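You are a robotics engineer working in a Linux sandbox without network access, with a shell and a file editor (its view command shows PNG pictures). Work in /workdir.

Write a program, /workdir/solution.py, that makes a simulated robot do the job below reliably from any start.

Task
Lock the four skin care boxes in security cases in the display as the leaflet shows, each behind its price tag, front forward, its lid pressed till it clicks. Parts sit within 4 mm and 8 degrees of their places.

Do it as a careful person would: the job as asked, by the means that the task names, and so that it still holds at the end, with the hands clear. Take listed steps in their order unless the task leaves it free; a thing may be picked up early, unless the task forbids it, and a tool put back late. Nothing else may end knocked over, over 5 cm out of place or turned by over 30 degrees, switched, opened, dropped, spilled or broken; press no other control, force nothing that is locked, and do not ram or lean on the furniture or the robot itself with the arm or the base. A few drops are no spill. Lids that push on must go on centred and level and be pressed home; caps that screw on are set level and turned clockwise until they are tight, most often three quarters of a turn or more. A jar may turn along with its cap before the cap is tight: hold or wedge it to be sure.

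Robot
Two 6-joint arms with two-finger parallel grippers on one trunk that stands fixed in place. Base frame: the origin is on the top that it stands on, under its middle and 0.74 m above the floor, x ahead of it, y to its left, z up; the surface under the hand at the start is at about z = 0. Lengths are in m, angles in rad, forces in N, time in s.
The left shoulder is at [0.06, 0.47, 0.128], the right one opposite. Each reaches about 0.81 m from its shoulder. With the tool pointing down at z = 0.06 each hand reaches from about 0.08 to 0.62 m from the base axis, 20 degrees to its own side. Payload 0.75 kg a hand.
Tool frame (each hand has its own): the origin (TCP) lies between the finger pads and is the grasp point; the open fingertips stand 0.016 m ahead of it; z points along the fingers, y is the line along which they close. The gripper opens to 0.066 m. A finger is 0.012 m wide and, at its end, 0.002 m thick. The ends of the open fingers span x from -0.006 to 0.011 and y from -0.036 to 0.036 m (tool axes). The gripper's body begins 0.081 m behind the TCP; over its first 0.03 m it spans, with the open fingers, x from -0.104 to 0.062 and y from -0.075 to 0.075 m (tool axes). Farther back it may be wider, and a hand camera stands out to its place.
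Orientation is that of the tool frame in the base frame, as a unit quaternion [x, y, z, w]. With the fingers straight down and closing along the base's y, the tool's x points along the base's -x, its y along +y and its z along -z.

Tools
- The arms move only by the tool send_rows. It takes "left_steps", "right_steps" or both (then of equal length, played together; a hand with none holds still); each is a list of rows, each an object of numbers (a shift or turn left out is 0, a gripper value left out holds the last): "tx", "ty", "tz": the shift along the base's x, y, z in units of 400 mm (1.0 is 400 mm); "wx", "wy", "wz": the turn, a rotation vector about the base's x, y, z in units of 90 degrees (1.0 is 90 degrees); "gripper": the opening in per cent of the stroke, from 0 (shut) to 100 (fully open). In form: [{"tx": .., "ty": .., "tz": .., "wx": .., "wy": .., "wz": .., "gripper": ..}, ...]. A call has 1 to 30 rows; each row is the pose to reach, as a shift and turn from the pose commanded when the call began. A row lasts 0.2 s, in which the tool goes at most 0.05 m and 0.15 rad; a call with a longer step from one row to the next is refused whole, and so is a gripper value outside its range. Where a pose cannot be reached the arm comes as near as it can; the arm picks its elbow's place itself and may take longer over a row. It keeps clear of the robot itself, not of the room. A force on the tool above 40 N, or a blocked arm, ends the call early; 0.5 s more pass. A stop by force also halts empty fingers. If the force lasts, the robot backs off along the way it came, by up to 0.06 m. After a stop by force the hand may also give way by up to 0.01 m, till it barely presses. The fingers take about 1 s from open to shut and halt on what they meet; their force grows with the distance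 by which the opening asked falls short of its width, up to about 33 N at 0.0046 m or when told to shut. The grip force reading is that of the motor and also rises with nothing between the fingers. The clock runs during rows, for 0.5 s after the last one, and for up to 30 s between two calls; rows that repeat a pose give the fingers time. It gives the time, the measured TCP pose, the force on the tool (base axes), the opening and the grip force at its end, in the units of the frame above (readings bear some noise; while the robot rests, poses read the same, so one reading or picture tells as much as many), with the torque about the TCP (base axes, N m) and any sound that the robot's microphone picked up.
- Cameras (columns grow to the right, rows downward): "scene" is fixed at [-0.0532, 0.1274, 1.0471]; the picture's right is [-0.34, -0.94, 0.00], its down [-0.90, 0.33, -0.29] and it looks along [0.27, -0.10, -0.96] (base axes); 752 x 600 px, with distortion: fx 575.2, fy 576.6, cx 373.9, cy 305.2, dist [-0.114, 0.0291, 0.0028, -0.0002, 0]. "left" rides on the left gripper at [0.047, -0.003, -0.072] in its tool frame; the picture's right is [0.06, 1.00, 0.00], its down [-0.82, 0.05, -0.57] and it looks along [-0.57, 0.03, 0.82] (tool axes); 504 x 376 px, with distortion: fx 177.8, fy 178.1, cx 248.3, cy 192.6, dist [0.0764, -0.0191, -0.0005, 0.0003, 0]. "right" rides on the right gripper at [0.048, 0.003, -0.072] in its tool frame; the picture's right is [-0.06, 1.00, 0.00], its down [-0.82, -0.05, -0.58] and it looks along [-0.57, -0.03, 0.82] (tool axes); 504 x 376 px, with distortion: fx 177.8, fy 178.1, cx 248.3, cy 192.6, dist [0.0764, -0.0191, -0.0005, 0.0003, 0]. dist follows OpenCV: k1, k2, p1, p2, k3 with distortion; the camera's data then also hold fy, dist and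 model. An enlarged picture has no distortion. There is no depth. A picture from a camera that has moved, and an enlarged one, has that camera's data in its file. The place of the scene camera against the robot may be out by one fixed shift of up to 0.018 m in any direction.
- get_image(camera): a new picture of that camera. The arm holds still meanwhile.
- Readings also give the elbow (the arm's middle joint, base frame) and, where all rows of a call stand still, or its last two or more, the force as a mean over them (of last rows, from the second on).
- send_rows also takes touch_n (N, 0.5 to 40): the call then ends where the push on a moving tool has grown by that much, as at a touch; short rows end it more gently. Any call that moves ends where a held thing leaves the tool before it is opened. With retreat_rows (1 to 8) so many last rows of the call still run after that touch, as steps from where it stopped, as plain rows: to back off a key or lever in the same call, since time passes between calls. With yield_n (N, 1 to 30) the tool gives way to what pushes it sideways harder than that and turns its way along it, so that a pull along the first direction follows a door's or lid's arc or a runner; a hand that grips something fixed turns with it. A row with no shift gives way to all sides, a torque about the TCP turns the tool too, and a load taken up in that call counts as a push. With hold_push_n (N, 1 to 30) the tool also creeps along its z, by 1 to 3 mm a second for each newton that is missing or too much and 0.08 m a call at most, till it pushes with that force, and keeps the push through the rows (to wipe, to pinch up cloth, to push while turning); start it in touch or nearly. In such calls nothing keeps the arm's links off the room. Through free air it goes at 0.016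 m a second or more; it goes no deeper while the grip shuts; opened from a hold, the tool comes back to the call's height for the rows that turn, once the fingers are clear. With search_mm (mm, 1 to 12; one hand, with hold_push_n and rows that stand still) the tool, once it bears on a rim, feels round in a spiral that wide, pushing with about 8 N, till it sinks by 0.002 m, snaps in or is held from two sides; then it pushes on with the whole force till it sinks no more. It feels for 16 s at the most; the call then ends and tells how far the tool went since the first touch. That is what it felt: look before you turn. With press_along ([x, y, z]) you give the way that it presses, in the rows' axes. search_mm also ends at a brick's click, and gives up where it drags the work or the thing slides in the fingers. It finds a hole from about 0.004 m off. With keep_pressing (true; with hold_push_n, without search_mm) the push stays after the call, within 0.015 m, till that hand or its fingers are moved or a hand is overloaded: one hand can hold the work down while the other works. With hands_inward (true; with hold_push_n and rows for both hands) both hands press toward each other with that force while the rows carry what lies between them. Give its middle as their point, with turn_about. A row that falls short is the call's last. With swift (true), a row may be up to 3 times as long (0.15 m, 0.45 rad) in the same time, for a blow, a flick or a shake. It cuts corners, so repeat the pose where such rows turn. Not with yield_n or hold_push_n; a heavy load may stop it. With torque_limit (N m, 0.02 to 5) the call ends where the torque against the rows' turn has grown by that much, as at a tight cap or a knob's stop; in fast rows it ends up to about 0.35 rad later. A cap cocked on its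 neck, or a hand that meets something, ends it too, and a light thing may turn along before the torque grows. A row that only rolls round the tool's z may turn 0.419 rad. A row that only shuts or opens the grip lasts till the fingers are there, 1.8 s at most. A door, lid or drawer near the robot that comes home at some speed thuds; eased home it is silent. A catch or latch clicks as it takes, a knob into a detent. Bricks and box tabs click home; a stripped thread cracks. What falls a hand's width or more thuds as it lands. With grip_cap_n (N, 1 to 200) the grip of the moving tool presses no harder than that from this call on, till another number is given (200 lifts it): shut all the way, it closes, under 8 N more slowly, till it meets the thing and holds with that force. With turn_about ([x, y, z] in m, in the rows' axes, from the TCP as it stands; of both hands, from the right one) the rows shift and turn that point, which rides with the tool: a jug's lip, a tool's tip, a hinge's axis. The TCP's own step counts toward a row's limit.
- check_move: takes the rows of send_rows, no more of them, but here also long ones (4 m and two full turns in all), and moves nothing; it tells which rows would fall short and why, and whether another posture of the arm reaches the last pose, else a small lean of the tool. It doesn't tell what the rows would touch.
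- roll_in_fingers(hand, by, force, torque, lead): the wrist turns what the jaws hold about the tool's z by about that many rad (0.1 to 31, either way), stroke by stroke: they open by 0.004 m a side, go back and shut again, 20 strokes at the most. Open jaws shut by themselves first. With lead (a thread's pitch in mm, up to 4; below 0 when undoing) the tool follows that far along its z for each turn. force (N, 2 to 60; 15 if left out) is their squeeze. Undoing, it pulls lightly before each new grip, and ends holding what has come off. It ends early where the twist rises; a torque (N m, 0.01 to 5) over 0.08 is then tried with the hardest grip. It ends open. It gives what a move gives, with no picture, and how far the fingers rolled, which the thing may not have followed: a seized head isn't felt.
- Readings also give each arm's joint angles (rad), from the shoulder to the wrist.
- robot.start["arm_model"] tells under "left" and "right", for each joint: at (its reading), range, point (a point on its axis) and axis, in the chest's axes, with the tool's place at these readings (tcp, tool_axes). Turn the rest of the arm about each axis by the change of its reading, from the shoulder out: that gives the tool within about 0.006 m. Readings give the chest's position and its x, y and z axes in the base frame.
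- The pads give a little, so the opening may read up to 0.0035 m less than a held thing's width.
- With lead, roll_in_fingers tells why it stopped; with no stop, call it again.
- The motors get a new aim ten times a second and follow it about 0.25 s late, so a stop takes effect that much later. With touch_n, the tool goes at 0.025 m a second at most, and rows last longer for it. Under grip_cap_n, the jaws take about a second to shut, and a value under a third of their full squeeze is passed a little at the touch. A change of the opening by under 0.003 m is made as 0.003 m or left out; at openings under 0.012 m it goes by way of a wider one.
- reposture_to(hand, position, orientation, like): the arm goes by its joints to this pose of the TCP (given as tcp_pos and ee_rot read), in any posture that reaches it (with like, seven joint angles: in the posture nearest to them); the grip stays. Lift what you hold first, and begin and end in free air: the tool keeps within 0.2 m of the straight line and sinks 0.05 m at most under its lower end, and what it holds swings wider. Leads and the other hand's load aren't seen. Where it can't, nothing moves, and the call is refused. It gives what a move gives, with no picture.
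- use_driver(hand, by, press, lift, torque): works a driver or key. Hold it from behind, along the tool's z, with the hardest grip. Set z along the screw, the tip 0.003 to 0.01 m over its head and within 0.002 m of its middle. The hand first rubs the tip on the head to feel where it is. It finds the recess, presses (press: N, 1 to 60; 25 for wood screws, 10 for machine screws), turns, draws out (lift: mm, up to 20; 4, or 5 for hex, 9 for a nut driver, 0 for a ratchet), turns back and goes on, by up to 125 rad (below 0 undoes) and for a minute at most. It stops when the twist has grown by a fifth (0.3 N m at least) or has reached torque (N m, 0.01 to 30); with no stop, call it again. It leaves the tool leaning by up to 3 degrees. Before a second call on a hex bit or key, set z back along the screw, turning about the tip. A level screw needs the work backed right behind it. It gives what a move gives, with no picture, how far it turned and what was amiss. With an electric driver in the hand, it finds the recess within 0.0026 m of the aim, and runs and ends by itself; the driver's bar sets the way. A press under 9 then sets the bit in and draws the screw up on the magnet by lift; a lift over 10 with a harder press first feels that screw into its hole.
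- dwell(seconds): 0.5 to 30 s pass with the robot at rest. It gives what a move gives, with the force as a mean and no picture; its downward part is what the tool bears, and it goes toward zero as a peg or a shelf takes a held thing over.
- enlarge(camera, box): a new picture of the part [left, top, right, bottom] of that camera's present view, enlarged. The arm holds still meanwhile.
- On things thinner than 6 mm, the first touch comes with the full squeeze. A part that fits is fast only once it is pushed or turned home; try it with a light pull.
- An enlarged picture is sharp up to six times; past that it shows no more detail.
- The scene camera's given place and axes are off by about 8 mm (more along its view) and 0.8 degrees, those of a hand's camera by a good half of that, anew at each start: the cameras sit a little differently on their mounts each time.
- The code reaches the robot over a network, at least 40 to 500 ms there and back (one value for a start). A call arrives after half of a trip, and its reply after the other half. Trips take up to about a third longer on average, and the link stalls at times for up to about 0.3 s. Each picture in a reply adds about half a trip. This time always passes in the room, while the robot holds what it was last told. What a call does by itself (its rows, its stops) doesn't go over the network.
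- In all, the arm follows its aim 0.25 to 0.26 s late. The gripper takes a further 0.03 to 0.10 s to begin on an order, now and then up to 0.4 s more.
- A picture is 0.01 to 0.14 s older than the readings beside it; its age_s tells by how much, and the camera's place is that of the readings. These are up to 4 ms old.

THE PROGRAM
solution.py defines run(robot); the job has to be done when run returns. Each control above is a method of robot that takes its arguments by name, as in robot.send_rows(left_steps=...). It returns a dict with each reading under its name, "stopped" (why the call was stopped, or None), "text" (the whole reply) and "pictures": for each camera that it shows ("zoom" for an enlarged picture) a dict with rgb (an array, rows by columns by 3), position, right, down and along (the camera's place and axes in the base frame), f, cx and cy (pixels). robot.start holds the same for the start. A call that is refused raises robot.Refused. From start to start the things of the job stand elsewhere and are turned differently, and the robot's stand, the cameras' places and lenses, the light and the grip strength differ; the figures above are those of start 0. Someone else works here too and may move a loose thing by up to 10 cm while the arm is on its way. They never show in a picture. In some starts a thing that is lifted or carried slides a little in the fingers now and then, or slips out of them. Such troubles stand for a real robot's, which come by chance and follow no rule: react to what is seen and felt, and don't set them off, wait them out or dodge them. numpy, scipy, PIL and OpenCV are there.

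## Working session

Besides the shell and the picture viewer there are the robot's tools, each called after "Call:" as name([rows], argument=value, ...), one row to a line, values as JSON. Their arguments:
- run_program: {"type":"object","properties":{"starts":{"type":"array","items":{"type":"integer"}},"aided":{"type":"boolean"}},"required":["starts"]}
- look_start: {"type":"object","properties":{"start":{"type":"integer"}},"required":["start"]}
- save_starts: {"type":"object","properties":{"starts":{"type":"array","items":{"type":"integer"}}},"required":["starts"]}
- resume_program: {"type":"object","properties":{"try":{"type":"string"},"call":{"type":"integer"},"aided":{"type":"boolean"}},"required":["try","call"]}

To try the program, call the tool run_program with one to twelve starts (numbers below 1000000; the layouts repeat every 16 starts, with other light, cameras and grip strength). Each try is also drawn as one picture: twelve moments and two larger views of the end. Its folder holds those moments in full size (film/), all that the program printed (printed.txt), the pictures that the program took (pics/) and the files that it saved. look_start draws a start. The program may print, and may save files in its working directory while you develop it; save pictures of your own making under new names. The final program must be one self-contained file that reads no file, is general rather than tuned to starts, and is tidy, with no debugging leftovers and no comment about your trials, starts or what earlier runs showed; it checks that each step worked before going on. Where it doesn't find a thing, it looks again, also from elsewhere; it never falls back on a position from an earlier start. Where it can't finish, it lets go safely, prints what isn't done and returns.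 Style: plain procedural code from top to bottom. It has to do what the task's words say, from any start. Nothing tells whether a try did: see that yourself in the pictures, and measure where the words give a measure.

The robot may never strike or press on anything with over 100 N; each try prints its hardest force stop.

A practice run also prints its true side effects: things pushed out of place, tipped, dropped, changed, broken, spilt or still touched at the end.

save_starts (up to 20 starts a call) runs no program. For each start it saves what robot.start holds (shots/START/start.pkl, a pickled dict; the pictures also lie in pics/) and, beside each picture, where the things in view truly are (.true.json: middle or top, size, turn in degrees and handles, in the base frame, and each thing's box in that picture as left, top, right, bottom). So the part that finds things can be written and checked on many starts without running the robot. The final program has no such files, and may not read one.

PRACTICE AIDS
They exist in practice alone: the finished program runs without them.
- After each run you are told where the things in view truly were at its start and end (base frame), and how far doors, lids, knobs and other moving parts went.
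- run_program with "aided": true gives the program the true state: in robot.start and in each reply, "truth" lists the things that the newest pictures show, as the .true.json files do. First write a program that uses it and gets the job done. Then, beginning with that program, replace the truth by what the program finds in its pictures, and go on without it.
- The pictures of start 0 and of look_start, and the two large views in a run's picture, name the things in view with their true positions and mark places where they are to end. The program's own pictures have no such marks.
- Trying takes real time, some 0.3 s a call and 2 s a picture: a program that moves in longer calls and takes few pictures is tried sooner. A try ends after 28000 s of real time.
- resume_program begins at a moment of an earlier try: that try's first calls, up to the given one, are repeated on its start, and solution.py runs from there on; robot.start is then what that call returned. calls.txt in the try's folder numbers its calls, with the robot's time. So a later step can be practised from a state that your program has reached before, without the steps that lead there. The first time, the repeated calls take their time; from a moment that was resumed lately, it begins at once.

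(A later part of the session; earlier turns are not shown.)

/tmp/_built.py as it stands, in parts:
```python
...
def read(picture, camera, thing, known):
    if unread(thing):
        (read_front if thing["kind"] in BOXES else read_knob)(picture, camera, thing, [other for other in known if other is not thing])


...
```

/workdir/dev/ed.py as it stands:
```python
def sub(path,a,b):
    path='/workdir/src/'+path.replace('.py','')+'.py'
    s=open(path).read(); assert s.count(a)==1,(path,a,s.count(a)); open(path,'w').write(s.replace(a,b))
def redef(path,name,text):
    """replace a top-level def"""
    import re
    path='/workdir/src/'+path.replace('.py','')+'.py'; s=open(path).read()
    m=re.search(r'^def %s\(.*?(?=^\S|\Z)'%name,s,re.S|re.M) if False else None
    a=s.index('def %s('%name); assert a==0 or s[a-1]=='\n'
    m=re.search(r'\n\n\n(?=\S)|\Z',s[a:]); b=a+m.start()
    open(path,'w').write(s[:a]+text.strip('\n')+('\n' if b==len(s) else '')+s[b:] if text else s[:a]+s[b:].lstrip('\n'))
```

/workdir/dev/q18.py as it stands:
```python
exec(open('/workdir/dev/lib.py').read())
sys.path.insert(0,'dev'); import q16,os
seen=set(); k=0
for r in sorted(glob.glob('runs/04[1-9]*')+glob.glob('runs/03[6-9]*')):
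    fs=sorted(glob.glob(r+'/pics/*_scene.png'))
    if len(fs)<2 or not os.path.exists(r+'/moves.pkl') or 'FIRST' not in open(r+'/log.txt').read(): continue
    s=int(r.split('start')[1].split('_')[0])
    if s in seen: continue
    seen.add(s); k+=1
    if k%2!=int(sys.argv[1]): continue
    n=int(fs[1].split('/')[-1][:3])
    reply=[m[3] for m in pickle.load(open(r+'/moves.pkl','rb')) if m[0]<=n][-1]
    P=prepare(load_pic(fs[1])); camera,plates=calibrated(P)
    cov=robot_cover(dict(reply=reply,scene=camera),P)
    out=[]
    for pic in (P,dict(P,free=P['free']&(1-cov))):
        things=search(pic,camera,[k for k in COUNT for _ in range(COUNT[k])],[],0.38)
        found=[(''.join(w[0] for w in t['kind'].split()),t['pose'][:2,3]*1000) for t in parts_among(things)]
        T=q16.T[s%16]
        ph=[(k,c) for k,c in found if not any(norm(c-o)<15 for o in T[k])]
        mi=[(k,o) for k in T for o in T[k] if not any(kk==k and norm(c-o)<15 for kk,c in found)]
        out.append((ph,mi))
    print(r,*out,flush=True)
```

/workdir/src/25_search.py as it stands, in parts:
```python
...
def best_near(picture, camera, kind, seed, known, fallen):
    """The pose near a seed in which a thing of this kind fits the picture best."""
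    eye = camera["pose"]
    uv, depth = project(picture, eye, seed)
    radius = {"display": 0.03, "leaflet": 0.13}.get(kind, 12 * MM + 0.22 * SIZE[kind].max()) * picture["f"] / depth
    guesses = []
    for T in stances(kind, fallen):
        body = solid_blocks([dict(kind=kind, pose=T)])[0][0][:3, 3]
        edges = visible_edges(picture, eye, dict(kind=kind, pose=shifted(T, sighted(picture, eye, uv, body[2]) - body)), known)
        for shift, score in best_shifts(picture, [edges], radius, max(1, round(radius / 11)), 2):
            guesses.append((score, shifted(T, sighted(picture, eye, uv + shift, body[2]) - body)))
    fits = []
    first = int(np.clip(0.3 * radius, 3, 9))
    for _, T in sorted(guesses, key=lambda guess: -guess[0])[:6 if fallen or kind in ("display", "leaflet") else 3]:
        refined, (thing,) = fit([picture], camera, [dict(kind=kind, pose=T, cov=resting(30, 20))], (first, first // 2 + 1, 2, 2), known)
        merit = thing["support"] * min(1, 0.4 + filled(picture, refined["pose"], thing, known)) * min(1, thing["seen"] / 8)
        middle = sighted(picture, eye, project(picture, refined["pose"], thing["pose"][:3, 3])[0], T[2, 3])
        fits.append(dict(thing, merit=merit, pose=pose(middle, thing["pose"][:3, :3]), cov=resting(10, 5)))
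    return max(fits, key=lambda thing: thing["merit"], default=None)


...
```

```bash
cd /workdir && python - <<'E'
exec(open('/workdir/dev/ed.py').read())
sub('25_search','* min(1, thing["seen"] / 8)','* min(1, thing["seen"] / 18)')
s=open('dev/q18.py').read()
s=s.replace("for pic in (P,dict(P,free=P['free']&(1-cov))):","for pic in (P,):").replace("out.append((ph,mi))","out.append((ph,mi)); low=[(t['kind'],round(t['merit'],2),round(t['seen'])) for t in things if t['seen']<20 or t['merit']<0.6]").replace("print(r,*out,","print(r,*out,low,").replace("glob.glob('runs/03[6-9]*')","glob.glob('runs/03[3-9]*')+glob.glob('runs/02[0-4]*')")
open('dev/q18.py','w').write(s)
E
(python dev/q18.py 0 > /tmp/a.txt 2>&1 & python dev/q18.py 1 > /tmp/b.txt 2>&1; wait); cat /tmp/a.txt /tmp/b.txt | wc -l;  cat /tmp/a.txt /tmp/b.txt | grep -v "(\[\], \[\]) \[\]" | sed 's/array//g'
```

```text
75
runs/020_start36 ([], []) [('serum', np.float64(0.91), 17)]
runs/020_start40 ([], [('wl', ([ 123., -157.]))]) []
runs/033_start202 ([], []) [('leaflet', np.float64(0.54), 151)]
runs/033_start211 ([], []) [('night cream', np.float64(0.89), 17), ('tall lid', np.float64(0.99), 18), ('tall lid', np.float64(0.45), 23), ('tall case', np.float64(0.79), 19)]
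runs/033_start223 ([], []) [('display', np.float64(0.55), 170), ('wide case', np.float64(0.56), 67)]
runs/033_start264 ([], [('tc', ([ 417., -195.]))]) [('day cream', np.float64(0.88), 18), ('sun fluid', np.float64(0.96), 19), ('tall lid', 1, 19), ('tall case', np.float64(0.82), 18)]
runs/033_start282 ([('tl', ([ 288.883, -128.171])), ('wc', ([ 221.07 , -177.099]))], [('tc', ([ 272., -234.])), ('wc', ([319., -86.])), ('tl', ([ 252., -305.]))]) [('day cream', 1, 19), ('sun fluid', np.float64(0.91), 19), ('tall lid', 1, 19), ('tall lid', np.float64(0.41), 20), ('wide case', np.float64(0.41), 30)]
runs/033_start356 ([], [('tc', ([ 328., -228.]))]) [('serum', np.float64(0.51), 17), ('night cream', np.float64(0.48), 14), ('day cream', np.float64(0.76), 15), ('sun fluid', 1, 18), ('wide lid', 1, 18), ('tall lid', np.float64(0.87), 17), ('tall lid', np.float64(0.82), 15), ('tall case', np.float64(0.58), 24)]
runs/034_start113 ([], [('s', ([ 115., -245.]))]) [('tall case', np.float64(0.59), 29)]
runs/034_start207 ([], []) [('leaflet', np.float64(0.56), 164)]
runs/034_start330 ([], [('wl', ([222., 383.]))]) [('tall case', np.float64(0.58), 61)]
runs/038_start127 ([], []) [('day cream', 1, 20)]
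runs/038_start129 ([], []) [('serum', np.float64(0.88), 20)]
runs/038_start131 ([], []) [('serum', np.float64(0.94), 19)]
runs/038_start133 ([], []) [('serum', 1, 19)]
runs/038_start135 ([], [('tc', ([359., 420.]))]) [('wide lid', 1, 18)]
runs/041_start140 ([], []) [('serum', np.float64(0.87), 16)]
runs/041_start142 ([], []) [('serum', np.float64(0.91), 20)]
runs/041_start144 ([], [('tl', ([ 68., 194.]))]) [('display', np.float64(0.42), 93), ('serum', np.float64(0.99), 18), ('night cream', np.float64(0.48), 16), ('day cream', np.float64(0.81), 15), ('sun fluid', np.float64(0.81), 15), ('tall lid', 1, 19), ('wide lid', np.float64(0.97), 17), ('wide case', np.float64(0.57), 25), ('tall case', np.float64(0.47), 17), ('wide case', np.float64(0.47), 28)]
runs/048_start147 ([], []) [('serum', 1, 19), ('night cream', 1, 20)]
runs/048_start149 ([], []) [('serum', 1, 18)]
runs/048_start157 ([], []) [('serum', 1, 19)]
runs/049_start161 ([], []) [('serum', np.float64(0.73), 18), ('wide case', np.float64(0.56), 44)]
runs/049_start165 ([], []) [('serum', 1, 19), ('night cream', 1, 19), ('day cream', np.float64(0.87), 17), ('sun fluid', np.float64(0.94), 18)]
runs/020_start33 ([], []) [('serum', np.float64(0.92), 19)]
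runs/020_start35 ([], []) [('wide case', np.float64(0.59), 40)]
runs/020_start37 ([], []) [('serum', np.float64(0.92), 20)]
runs/020_start39 ([], []) [('sun fluid', 1, 20)]
runs/022_start107 ([], [('tl', ([ 64., 160.]))]) [('serum', 1, 20)]
runs/033_start209 ([], [('s', ([ 115., -245.]))]) []
runs/033_start218 ([], [('tc', ([301., 380.])), ('tl', ([ 252., -305.]))]) [('serum', np.float64(0.98), 18), ('night cream', np.float64(0.91), 16), ('day cream', np.float64(0.81), 15), ('sun fluid', np.float64(0.84), 15), ('wide lid', np.float64(0.82), 18), ('tall lid', np.float64(0.62), 16), ('tall case', np.float64(0.52), 18)]
runs/033_start235 ([], [('nc', ([ 272., -310.])), ('tl', ([ 64., 160.]))]) [('serum', np.float64(0.98), 18), ('day cream', np.float64(0.75), 14), ('sun fluid', np.float64(0.83), 15), ('wide lid', np.float64(0.94), 17), ('tall lid', np.float64(0.76), 18), ('tall case', np.float64(0.59), 15), ('tall case', np.float64(0.53), 17)]
runs/033_start279 ([], [('wc', ([346., 310.]))]) [('display', np.float64(0.46), 127), ('day cream', 1, 19)]
runs/033_start299 ([], [('tc', ([ 329., -199.])), ('tl', ([ 302., -417.]))]) [('wide lid', np.float64(0.49), 31)]
runs/033_start359 ([], [('tc', ([359., 420.]))]) []
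runs/034_start115 ([], []) [('day cream', np.float64(0.86), 18), ('sun fluid', np.float64(0.71), 18), ('wide lid', np.float64(0.54), 32)]
runs/034_start243 ([], []) [('serum', np.float64(0.93), 19)]
runs/035_start228 ([], []) [('serum', np.float64(0.89), 18)]
runs/035_start271 ([], []) [('serum', 1, 19)]
runs/038_start124 ([], []) [('serum', np.float64(0.99), 19)]
runs/038_start126 ([], []) [('serum', np.float64(0.64), 16)]
runs/038_start130 ([], []) [('serum', np.float64(0.99), 19), ('sun fluid', 1, 19), ('wide case', np.float64(0.58), 39)]
runs/041_start139 ([], []) [('serum', np.float64(0.81), 18)]
runs/041_start141 ([], []) [('serum', np.float64(0.73), 18)]
runs/041_start143 ([], []) [('serum', np.float64(0.93), 19)]
runs/041_start145 ([], []) [('serum', np.float64(0.79), 18), ('tall case', np.float64(0.57), 31), ('wide case', np.float64(0.56), 41)]
runs/048_start146 ([], []) [('serum', np.float64(0.86), 16), ('night cream', np.float64(0.59), 13), ('day cream', np.float64(0.75), 15), ('sun fluid', np.float64(0.9), 17), ('tall lid', np.float64(0.81), 18), ('wide lid', np.float64(0.8), 15), ('tall lid', np.float64(0.78), 14), ('tall case', np.float64(0.85), 19), ('tall case', np.float64(0.65), 16)]
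runs/048_start152 ([], []) [('serum', np.float64(0.88), 19), ('night cream', np.float64(0.97), 17), ('day cream', np.float64(0.98), 19), ('tall lid', np.float64(0.67), 12)]
runs/048_start156 ([], []) [('serum', np.float64(0.49), 16)]
runs/049_start158 ([], [('s', ([  43., -187.])), ('wl', ([  52., -327.]))]) [('tall lid', 1, 19)]
runs/049_start162 ([], []) [('serum', np.float64(0.87), 17), ('night cream', np.float64(0.93), 18), ('day cream', np.float64(0.79), 17), ('sun fluid', np.float64(0.9), 16)]
```

```bash
cd /workdir && ls && cat build.sh && wc -l src/* && cat src/00_head* src/10_models*
```

```text
__pycache__
build.sh
dev
pics
runs
shots
solution.py
src
start0
view
#!/bin/sh
cd /workdir
if [ "$1" = final ]; then cat src/*.py > solution.py; else cat src/*.py $2 dev/harness.py > solution.py; fi
python -m py_compile solution.py && wc -l solution.py
    86 src/00_head.py
   157 src/10_models.py
   243 src/20_vision.py
   233 src/25_search.py
   187 src/27_fallen.py
    52 src/30_arm.py
    95 src/35_motion.py
   237 src/40_eyes.py
   342 src/50_plan.py
   266 src/60_act.py
   150 src/70_find.py
   121 src/90_main.py
  2169 total
"""Lock four skin care boxes in security cases in a display.

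Order of work, as on the leaflet: cases into the pockets, boxes into the cases, lids pressed on.
Places come from fitting edge models of the parts to the pictures.  The scene camera finds
the parts; the hand camera then measures the hand, the held part and its place before every grip
and every insertion.
"""
import itertools

import cv2
import numpy as np
from scipy.spatial.transform import Rotation

MM = 0.001
DEG = np.pi / 180
HANDS = ("left", "right")
UP = np.array([0.0, 0.0, 1.0])
STROKE = 0.066
SHOULDER = {"left": np.array([0.06, 0.47, 0.128]), "right": np.array([0.06, -0.47, 0.128])}


class Trouble(Exception):
    """A step did not work."""


# ---------------------------------------------------------------- poses

def rot_x(a):
    c, s = np.cos(a), np.sin(a)
    return np.array([[1.0, 0, 0], [0, c, -s], [0, s, c]])


def rot_y(a):
    c, s = np.cos(a), np.sin(a)
    return np.array([[c, 0, s], [0, 1.0, 0], [-s, 0, c]])


def rot_z(a):
    c, s = np.cos(a), np.sin(a)
    return np.array([[c, -s, 0], [s, c, 0], [0, 0, 1.0]])


def pose(p=(0, 0, 0), R=np.eye(3)):
    T = np.eye(4)
    T[:3, :3] = R
    T[:3, 3] = p
    return T


def inverse(T):
    return pose(-T[:3, :3].T @ T[:3, 3], T[:3, :3].T)


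def place(T, points):
    return np.asarray(points) @ T[:3, :3].T + T[:3, 3]


def shifted(T, by):
    return pose(T[:3, 3] + by, T[:3, :3])


def nudged(T, d):
    """T shifted by d[:3] and turned about its own origin by the rotation vector d[3:]."""
    return pose(T[:3, 3] + d[:3], cv2.Rodrigues(np.array(d[3:], float))[0] @ T[:3, :3])


def offset(A, B):
    """The nudge that takes B to A."""
    return np.r_[A[:3, 3] - B[:3, 3], Rotation.from_matrix(A[:3, :3] @ B[:3, :3].T).as_rotvec()]


def spread(shift_mm, turn_deg):
    """Covariance of a nudge from its standard deviations."""
    return np.diag(np.r_[np.ones(3) * shift_mm * MM, np.ones(3) * turn_deg * DEG] ** 2)


def norm(v):
    return np.linalg.norm(v, axis=-1)


def bearing(v):
    return np.arctan2(v[1], v[0])


def unit(v):
    return v / (norm(v)[..., None] + 1e-12)


# ---------------------------------------------------------------- shapes of the things
# A thing's frame lies in the middle of its bounding box, z up, its front towards -y.

SIZE = {name: np.array(size) * MM for name, size in {
    "tall case": (42, 42, 86), "wide case": (64, 48, 50),
    "tall lid": (48.5, 48.5, 34), "wide lid": (70.5, 54.5, 34),
    "serum": (34, 34, 98), "night cream": (56, 40, 62),
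    "day cream": (56, 40, 62), "sun fluid": (34, 34, 98),
    "display": (304, 80, 26), "leaflet": (420.5, 300.7, 3)}.items()}
BOXES = ("serum", "night cream", "day cream", "sun fluid")
CASE_FLOOR, CASE_WALL, CASE_BAND, LID_KNOB, POCKET_FLOOR, BOX_FOOT = np.array([3, 1.3, 7, 3, 8, 4]) * MM
# The display's pockets from the robot's left to its right: place along the display, size, box.
POCKETS = ((-117 * MM, "tall", "serum"), (-44 * MM, "wide", "night cream"),
           (44 * MM, "wide", "day cream"), (117 * MM, "tall", "sun fluid"))
# A finger's outline as its hand's camera sees it, in tool axes, with y counted from its pad.
FINGER = np.array([(-25.2, 6.5, -50.1), (-2.2, 0.4, 16.9), (8.5, 0.1, 15.1), (19.2, 22.5, -36.7)]) * MM

# The middle of the pads in tool axes.
PAD = np.array([3, 0, 8]) * MM

# Weights on red, green and blue under which a material stands out from what lies round it.
LIGHT = np.array([0.33, 0.34, 0.33])
CLEAR = np.array([-0.9, 0.0, 1.5])
GREY = np.array([-1.0, 0.0, 1.25])
RIM = np.array([-0.35, 0.2, 1.0])
GREEN = np.array([-0.3, 1.0, -0.7])
TINT = {"serum": np.array([-0.1, -0.9, 0.8]), "night cream": np.array([0.5, -0.9, -0.1]),
        "day cream": np.array([-1.0, 0.3, 0.4]), "sun fluid": np.array([0.8, -0.3, -0.8])}


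def edge(a, b, inward, normal, other, outline, crease=(0, 0, 0), width=0.0):
    """An edge of the face with this normal; other is the normal of the face beyond it.

    outline and crease weigh the colours where that other face is turned away and where it is seen.
    With a width, it is a thin line and not a step.
    """
    return np.r_[a, b, inward, normal, other, outline, crease, width]


def block_edges(middle, size, colour):
    edges = []
    for i, j in itertools.permutations(range(3), 2):
        ei, ej, ek = np.eye(3)[[i, j, 3 - i - j]]
        for si, sj in itertools.product((-1, 1), repeat=2):
            m = middle + (si * ei + sj * ej) * size / 2
            edges.append(edge(m - ek * size / 2, m + ek * size / 2, -sj * ej, si * ei, sj * ej, colour, LIGHT))
    return edges


def outline_edges(corners, colour, normal=UP, width=0.0):
    middle = np.mean(corners, axis=0)
    return [edge(a, b, unit(middle - (a + b) / 2), normal, -normal, colour, width=width)
            for a, b in zip(corners, np.roll(corners, 1, axis=0))]


def prism_edges(corners, height, colour):
    """The upper and the lower edge of each side of a prism; its corners run anticlockwise."""
    edges = []
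    for a, b in zip(corners, np.roll(corners, -1, axis=0)):
        out = unit(np.cross(b - a, UP))
        edges += [edge(a + UP * height, b + UP * height, -out, UP, out, colour), edge(a, b, UP, out, -UP, colour)]
    return edges


def rectangle(x, y, z, half_x, half_y):
    return np.array([[x + i * half_x, y + j * half_y, z] for i, j in ((-1, -1), (1, -1), (1, 1), (-1, 1))])


def circle(x, y, z, radius, n):
    a = np.arange(n) * 2 * np.pi / n
    radius = radius / np.cos(np.pi / n)
    return np.c_[x + radius * np.cos(a), y + radius * np.sin(a), np.full(n, z)]


def finger_outline(side, opening):
    return (FINGER + [0, opening / 2, 0]) * [1, side, 1]


def shape_from(edges, blocks):
    """A shape: samples every few millimetres along its edges, and its opaque blocks (middle, size)."""
    edges = np.array(edges)
    count = np.maximum(1, (norm(edges[:, 3:6] - edges[:, :3]) - 2 * MM) // (4 * MM)).astype(int)
    number = np.repeat(np.arange(len(edges)), count)
    e = edges[number]
    share = np.concatenate([(np.arange(n) + 1.0) / (n + 1) for n in count])[:, None]
    return dict(point=e[:, :3] + share * (e[:, 3:6] - e[:, :3]), along=unit(e[:, 3:6] - e[:, :3]),
                inward=e[:, 6:9], normal=e[:, 9:12], other=e[:, 12:15], outline=e[:, 15:18],
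                crease=e[:, 18:21], width=e[:, 21], number=number, blocks=blocks)


def build_shape(kind):
    size = SIZE[kind]
    top = size[2] / 2
    if kind in BOXES:
        blocks = [(np.zeros(3), size)]
        edges = block_edges(*blocks[0], TINT[kind])
    elif kind.endswith("lid"):
        blocks = [(-UP * LID_KNOB / 2, size - UP * LID_KNOB)]
        edges = block_edges(*blocks[0], -LIGHT) + outline_edges(circle(0, 0, top, 11 * MM, 20), LIGHT)
    elif kind.endswith("case"):
        blocks = [(UP * (CASE_FLOOR / 2 - top), np.r_[size[:2], CASE_FLOOR])]
        edges = block_edges(*blocks[0], CLEAR)
        edges += outline_edges(rectangle(0, 0, top, *(size[:2] / 2 - 0.2 * MM)), RIM, width=1.3 * MM)
    elif kind == "leaflet":
        blocks = [(np.zeros(3), size)]
        edges = outline_edges(rectangle(0, 0, top, *size[:2] / 2), LIGHT)
    else:
        rail = np.array([size[0], 3.75 * MM, 27.3 * MM])
        blocks = [(np.zeros(3), size), (np.array([0, -size[1] - rail[1], rail[2] - size[2]]) / 2, rail)]
        edges = block_edges(*blocks[0], -LIGHT) + [e for e in block_edges(*blocks[1], GREEN) if e[5] > 0]
        for x, form, _ in POCKETS:
            edges += outline_edges(rectangle(x, 0, top, *(SIZE[form + " case"][:2] / 2 + 4.25 * MM)), -LIGHT)
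        tab = np.array([14, 49.6, 2]) * MM
        for side in (-1, 1):
            edges += block_edges(np.array([side * (size[0] + tab[0]), 0, tab[2] - size[2]]) / 2, tab, -LIGHT)
    return shape_from(edges, blocks)


def side_on_case(kind):
    """A case that is seen from the side shows only its floor and the band round its mouth."""
    size, blocks = SIZE[kind], SHAPE[kind]["blocks"]
    edges = block_edges(*blocks[0], GREY)
    for i, side in itertools.product((0, 1), (-1, 1)):
        across = np.eye(3)[i]
        band = np.r_[size[:2], CASE_BAND] * (1 - across) + across * CASE_WALL
        middle = UP * (size[2] - CASE_BAND) / 2 + side * across * (size - CASE_WALL) / 2
        edges += [e for e in block_edges(middle, band, GREY) if e[1 - i] != e[4 - i]]
        blocks = blocks + [(middle, band)]
    return shape_from(edges, blocks)


def stand_shape():
    """What stands fixed on the table, in the base frame: the arms' plates with what they bear, and the foot of the post."""
    half = np.array([(102.3, 42.4, 0), (42.4, 102.3, 0), (-42.4, 102.3, 0), (-90, 54.5, 0), (-177, 54.5, 0), (-197, 34.5, 0)]) * MM
    edges, blocks = prism_edges(circle(0, 0, 0, 49.3 * MM, 16), 0, np.array([-0.8, -0.3, 0.3]))[1::2], []
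    for foot in [SHOULDER[hand] * [1, 1, 0] for hand in HANDS]:
        edges += prism_edges(np.r_[half, half[::-1] * [1, -1, 1]] + foot, 9 * MM, -LIGHT)
        blocks += [(foot + (0, 0, 0.04), np.array([0.125, 0.125, 0.08])), (foot + (-0.129, 0, 0.028), np.array([0.122, 0.082, 0.056]))]
    return shape_from(edges, blocks)


def upright(T):
    return T[2, 2] > 0.9


def side_on(thing, eye):
    """Whether a thing is a loose case that lies on its side or is seen from the side."""
    T, loose_case = thing["pose"], "case" in thing.get("kind", "") and thing.get("slot") is None
    return bool(loose_case and min(unit(eye - T[:3, 3]) @ T[:3, 2], T[2, 2] + 0.3) < (0.75 if thing.get("tumbled") else 0.55))


SHAPE = {kind: build_shape(kind) for kind in SIZE}
SHAPE.update({kind + " side on": side_on_case(kind) for kind in ("tall case", "wide case")})
SHAPE["fingers"] = shape_from([e for side in (-1, 1) for e in outline_edges(finger_outline(side, STROKE), -LIGHT, -UP)[1:]], [])
SHAPE["stand"] = stand_shape()
```

```bash
cd /workdir && cat src/60_act*
```

```text
# ---------------------------------------------------------------- moving among the things

def other_hand(hand):
    return HANDS[1 - HANDS.index(hand)]


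def glide(job, hand, T, speed=0.06):
    """Straight to a true pose nearby."""
    follow(job, hand, timed(hand, straight(job, hand, tool_now(job, hand), T), speed))


def travel(job, hand, T, opening=None, lowest=0.0):
    """To a true pose, over whatever stands between."""
    arm, width = job[hand], max(job["reply"][hand + "_width"], opening or 0)
    moving = carrying(arm["load"], arm["grip"], width) if arm["load"] else hand_blocks(width)
    legs = route(job, hand, tool_now(job, hand), T, moving, obstacles(job), lowest)
    if legs is None:
        raise Trouble("no clear way for the %s arm" % hand)
    arm["parked"] = False
    if legs:
        paths = [timed(hand, leg, 0.17) for leg in legs]
        follow(job, hand, np.concatenate([np.r_[path, path[-1:]] for path in paths])[:-1], opening)


def berths(hand):
    """The poses in which a hand can wait: close beside its foot, or swung back and stretched."""
    turns = [(rot_z(swing * np.sign(SHOULDER[hand][1])), reach) for swing, reach in ((1.23, 0.245), (1.7, 0.4), (2.2, 0.42), (2.7, 0.42))]
    return [pose(SHOULDER[hand] * [1, 1, 0] + R @ (reach, 0, 0.3), R @ rot_y(np.pi)) for R, reach in turns]


def best_berth(hand, picture):
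    """The berth in which an arm hides least of the table from the scene camera; of like ones, the first."""
    spots = project(picture, picture["given"], TABLE[30:145:3, 28:-28:3] + UP * 0.02)[0]
    covers = [covered_by(picture, picture["given"], arm_chain(hand, joint_angles(hand, T))) for T in berths(hand)]
    hides = [in_view(dict(free=cover & picture["free"]), spots).mean() + 0.006 * i for i, cover in enumerate(covers)]
    return berths(hand)[np.argmin(hides)]


def park(job, hand):
    """Out of the way of the other arm and of the scene camera."""
    arm = job[hand]
    if not arm["parked"]:
        try:
            travel(job, hand, arm["berth"], lowest=0.2)
        except Trouble:
            now = tool_now(job, hand)
            glide(job, hand, shifted(now, UP * max(0, 0.2 - now[2, 3])))
            reposture(job, hand, berths(hand)[0])
            arm["synced"] = False
    if not arm["synced"]:
        reposture(job, hand, arm["berth"])
    arm["parked"] = True


def set_opening(job, hand, opening):
    send(job, hand, [job[hand]["command"]], opening)
    return job["reply"][hand + "_width"]


def grasping(job, hand, width):
    """Shut the fingers and tell whether they stop at this width."""
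    return -4.5 * MM < set_opening(job, hand, 0) - width < 2 * MM


def see(job, hand, thing):
    """Look, and make sure that a thing is where it is thought to be."""
    if not look(job, hand, [thing]) or not confirmed(thing):
        lose(job, thing)
        raise Trouble("the %s is not seen where it was" % thing["kind"])


# ---------------------------------------------------------------- taking and setting down

STIFFNESS = np.array([90.0, 190.0, 190.0, 20.0, 35.0, 10.0])
FINGERTIPS = np.array([(-6, 0, 17), (11, 0, 17)]) * MM
# On its way down a lid's skirt passes the box's top, then its inner ledge does, then the skirt passes the case's rim.
# For each: the heights above its seat before and after, and how closely it is lined up.
LID_STAGES = np.array([(29, 20, 1.1), (19, 12, 1), (12, 3, 0.8)]) * MM


def pick(job, plan):
    hand, thing, grip, width = plan["hand"], plan["thing"], plan["grip"], plan["width"]
    arm = job[hand]
    arm["opening"] = min(STROKE, width + 0.02)
    park(job, other_hand(hand))
    if not arm["synced"]:
        park(job, hand)
    rise = hover_rise(thing, thing["pose"] @ grip)
    for _ in range(4):
        unsure = doubt_at(job, hand, joints_for(job, hand, thing["pose"] @ grip)) > 3.5 * MM
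        travel(job, hand, shifted(thing["pose"] @ grip, UP * (rise + 0.04 * unsure)), arm["opening"])
        see(job, hand, thing)
        miss = offset(tool_now(job, hand), shifted(thing["pose"] @ grip, UP * rise))
        if norm(miss[:3]) < 4 * MM and norm(miss[3:]) < 3 * DEG:
            break
    for speed in (0.09, 0.06, 0.06):
        glide(job, hand, thing["pose"] @ grip, speed)
        see(job, hand, thing)
        miss = offset(tool_now(job, hand), thing["pose"] @ grip)
        if norm(miss[:3]) < 2.5 * MM and norm(miss[3:]) < 2 * DEG:
            break
    if norm(miss[:3]) > 6 * MM or not grasping(job, hand, width):
        arm["failed"].append(thing["pose"] @ grip)
        raise Trouble("the fingers did not close on the " + thing["kind"])
    thing.update(held=True, slot=None, clicked=False)
    along_pads = [1, 0, 1] * (inverse(thing["pose"] @ grip) @ tool_now(job, hand))[:3, 3]
    arm.update(load=thing, grip=grip @ pose(along_pads), width=width, setbacks=0)


def lift(job, hand):
    """Raise a load and see that it has come along.  From close beside the arm's foot it is drawn away first."""
    arm, T = job[hand], tool_now(job, hand)
    load, blocks = arm["load"], carrying(arm["load"], arm["grip"], arm["width"])
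    if clearance([T], blocks[-1:], FOOT_ROOM) < 8 * MM:
        away = unit((load["pose"][:3, 3] - SHOULDER[hand]) * [1, 1, 0])
        ways = [shifted(T, rot_z(a) @ away * by + UP * 2 * MM) for by in (0.012, 0.02, 0.028) for a in (0, -0.8, 0.8)]
        T = max(ways, key=lambda T: min(clearance([T], blocks[-1:], FOOT_ROOM, 0.012), clearance([T], blocks, obstacles(job)[1:])))
        glide(job, hand, T, 0.04)
    glide(job, hand, shifted(T, UP * hover_rise(load, T)), 0.15)
    look(job, hand)
    if not confirmed(load):
        raise Trouble("the %s is not seen in the fingers" % load["kind"])


def see_load(job, plan):
    """Look at the held thing and at its slot; where it has slid in the fingers, make sure that the plan still works."""
    hand, thing, parts = plan["hand"], plan["thing"], in_slot(job, plan["slot"])
    placed = look(job, hand, [thing, display_of(job)] + parts)
    if not confirmed(thing) or not placed and plan["slot"] is not None:
        raise Trouble("the %s is not seen in the fingers and over its place" % thing["kind"])
    slide = offset(job[hand]["grip"], plan["grip"])
    if norm(slide[:3]) > 5 * MM or norm(slide[3:]) > 4 * DEG:
        plan["grip"] = job[hand]["grip"]
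        if not with_goals(job, [plan], [plan["goal"]], 0.02, obstacles(job, parts), most_lean(thing["kind"], plan["slot"])):
            raise Trouble("the %s slid in the fingers" % thing["kind"])


def seat_of(job, plan):
    """The planned goal, moved to where the slot's case truly stands."""
    goal = plan["goal"]
    for case in in_slot(job, plan["slot"])[:1]:
        nominal = goal_pose(job, case["kind"], plan["slot"])
        d = min((offset(case["pose"] @ S, nominal) for S in symmetries(case["kind"])), key=lambda d: abs(d[5]))
        goal = nudged(goal, d * [1, 1, 0, 0, 0, 1])
    return goal


def foot_gap(job, plan, height):
    """The nudge that takes the held thing's foot to this height over its seat, and how far its corners are out sideways."""
    thing, wanted = plan["thing"], shifted(seat_of(job, plan), UP * height)
    half = SIZE[thing["kind"]] / 2
    foot, corners = pose(-UP * half[2]), rectangle(0, 0, -half[2], half[0], half[1])
    return offset(wanted @ foot, thing["pose"] @ foot), norm((place(thing["pose"], corners) - place(wanted, corners))[:, :2]).max()


def trim(job, hand, gap):
    """Close a small sideways gap of the load's foot by the waist and the wrist alone, which have little friction."""
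    q, load, free = joints_now(job, hand), job[hand]["load"], [0, 3, 4, 5]
    foot = place(load["pose"], -UP * SIZE[load["kind"]][2] / 2)
    J = lever(foot - tool_now(job, hand)[:3, 3]) @ jacobian(hand, q)
    allowed = np.array([0.3 * MM, 0.3 * MM, 5 * MM, 0.8 * DEG, 0.8 * DEG, 0.4 * DEG])
    q[free] += np.linalg.lstsq(J[:, free] / allowed[:, None], gap / allowed, rcond=None)[0]
    follow(job, hand, [q])


def enter(job, plan, over, under, within):
    """Line the held thing up at one height above its seat, just over a rim, and take it down past that rim to another."""
    hand, kind = plan["hand"], plan["thing"]["kind"]
    for attempt in range(11):
        gap, sideways = foot_gap(job, plan, over)
        near = -3.5 * MM < gap[2] < 4 * MM and norm(gap[3:5]) < 2.2 * DEG and sideways < 5 * MM
        if sideways < within + attempt * 0.13 * MM and (near or gap[2] > 0) or gap[2] > 7.5 * MM and sideways < 2.5 * MM:
            break
        if near:
            trim(job, hand, gap)
        else:
            glide(job, hand, shifted(seat_of(job, plan), UP * over) @ job[hand]["grip"])
        see_load(job, plan)
    else:
        raise Trouble("the %s does not line up with its place" % kind)
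    for _ in range(2):
        glide(job, hand, shifted(tool_now(job, hand), foot_gap(job, plan, under)[0][:3]), 0.03)
        see_load(job, plan)
        gap, sideways = foot_gap(job, plan, under)
        if gap[2] > -4 * MM and sideways < 4 * MM:
            return
    raise Trouble("the %s does not go in" % kind)


def press(job, hand):
    """Push straight down, harder by steps, till the lid clicks.  The joints give like springs."""
    lid, rest = job[hand]["load"], job[hand]["command"]
    give, aim, felt = jacobian(hand, joints_now(job, hand))[2] / STIFFNESS, 0.0, 0.0
    while not lid["clicked"] and felt < 36 and aim < 70:
        aim += np.clip(0.45 * (35 - felt), 2.5, 14)
        send(job, hand, [tool_pose(hand, joint_angles(hand, rest) - give * share) for share in (aim - 2, aim, aim, aim)])
        felt = job["reply"][hand + "_force"][2]
    send(job, hand, [rest, rest])
    if not lid["clicked"]:
        raise Trouble("the lid did not click")


def let_go(job, hand, T, slot):
    """Open the fingers, take the load to rest at this pose, and rise from it."""
    arm, thing = job[hand], job[hand]["load"]
    opening = min(STROKE, arm["width"] + 0.012)
    if set_opening(job, hand, opening) < opening - 5 * MM and thing["kind"] in BOXES and slot is not None:
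        raise Trouble("the fingers are hemmed in")
    doubt = 0 if slot is not None else doubt_at(job, hand, joints_now(job, hand))
    thing.update(held=False, pose=T, cov=resting(1.2 + doubt / MM, 2), slot=slot, tumbled=not upright(T) or unread(thing) and thing.get("tumbled"))
    arm["load"] = None
    now = tool_now(job, hand)
    glide(job, hand, shifted(now, UP * hover_rise(thing, now)), 0.12)


def lock(job, plan):
    """Take a lid down over its box and press it home.  Once it has clicked, nothing but letting go is left."""
    hand, lid = plan["hand"], plan["thing"]
    try:
        for over, under, within in LID_STAGES:
            enter(job, plan, over, under, within)
        press(job, hand)
    except Trouble:
        if not lid["clicked"]:
            raise
        if tool_now(job, hand)[2, 3] > (seat_of(job, plan) @ job[hand]["grip"])[2, 3] + 4 * MM:
            glide(job, hand, seat_of(job, plan) @ job[hand]["grip"], 0.03)


def put(job, plan):
    hand, thing, slot = plan["hand"], plan["thing"], plan["slot"]
    arm, kind = job[hand], thing["kind"]
    entry = 0 if slot is None else entry_depth(kind, slot)
    travel(job, hand, shifted(plan["goal"], UP * (entry + 0.015)) @ arm["grip"])
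    see_load(job, plan)
    if slot is None:
        glide(job, hand, plan["goal"] @ arm["grip"], 0.04)
    elif "lid" in kind:
        lock(job, plan)
    else:
        enter(job, plan, entry + 5 * MM, entry - 5 * MM, 1.1 * MM)
        seat = seat_of(job, plan)
        rim = seat[2, 3] - SIZE[kind][2] / 2 + entry
        tips = place(seat @ arm["grip"], FINGERTIPS)[:, 2].min()
        glide(job, hand, shifted(seat, UP * max(0.7 * MM, rim + 11 * MM - tips)) @ arm["grip"])
    let_go(job, hand, seat_of(job, plan), slot)
    if not look(job, hand, [thing]) or thing["support"] < (0.35 if thing["clicked"] else 0.5):
        thing["missed"] = True
        raise Trouble("the %s is not seen where it was set down" % kind)


def set_aside(job, hand):
    """Set a load down as it hangs, on the free spot that the arm reaches best."""
    arm, now = job[hand], tool_now(job, hand)
    load, blocks = arm["load"], carrying(arm["load"], arm["grip"], STROKE)
    height = now[2, 3] - clearance([now], blocks, FIXED[:1], 1) + 2 * MM
    goals = [pose(spot + UP * height, rot_z(bearing(spot - SHOULDER[hand]) - bearing(now[:3, 3] - SHOULDER[hand])) @ now[:3, :3])
             for spot in free_spots(job, load)[0]]
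    goal = max(goals, key=lambda T: min(room(joints_for(job, hand, T)), 0.3) + 15 * clearance([T], blocks, obstacles(job)[1:])
               - abs(norm(T[:3, 3] - SHOULDER[hand]) - 0.4) - 0.2 * norm(T[:3, 3] - now[:3, 3]))
    travel(job, hand, shifted(goal, UP * 0.02))
    glide(job, hand, goal, 0.03)
    let_go(job, hand, goal @ inverse(arm["grip"]), None)
    load["missed"] = True
```

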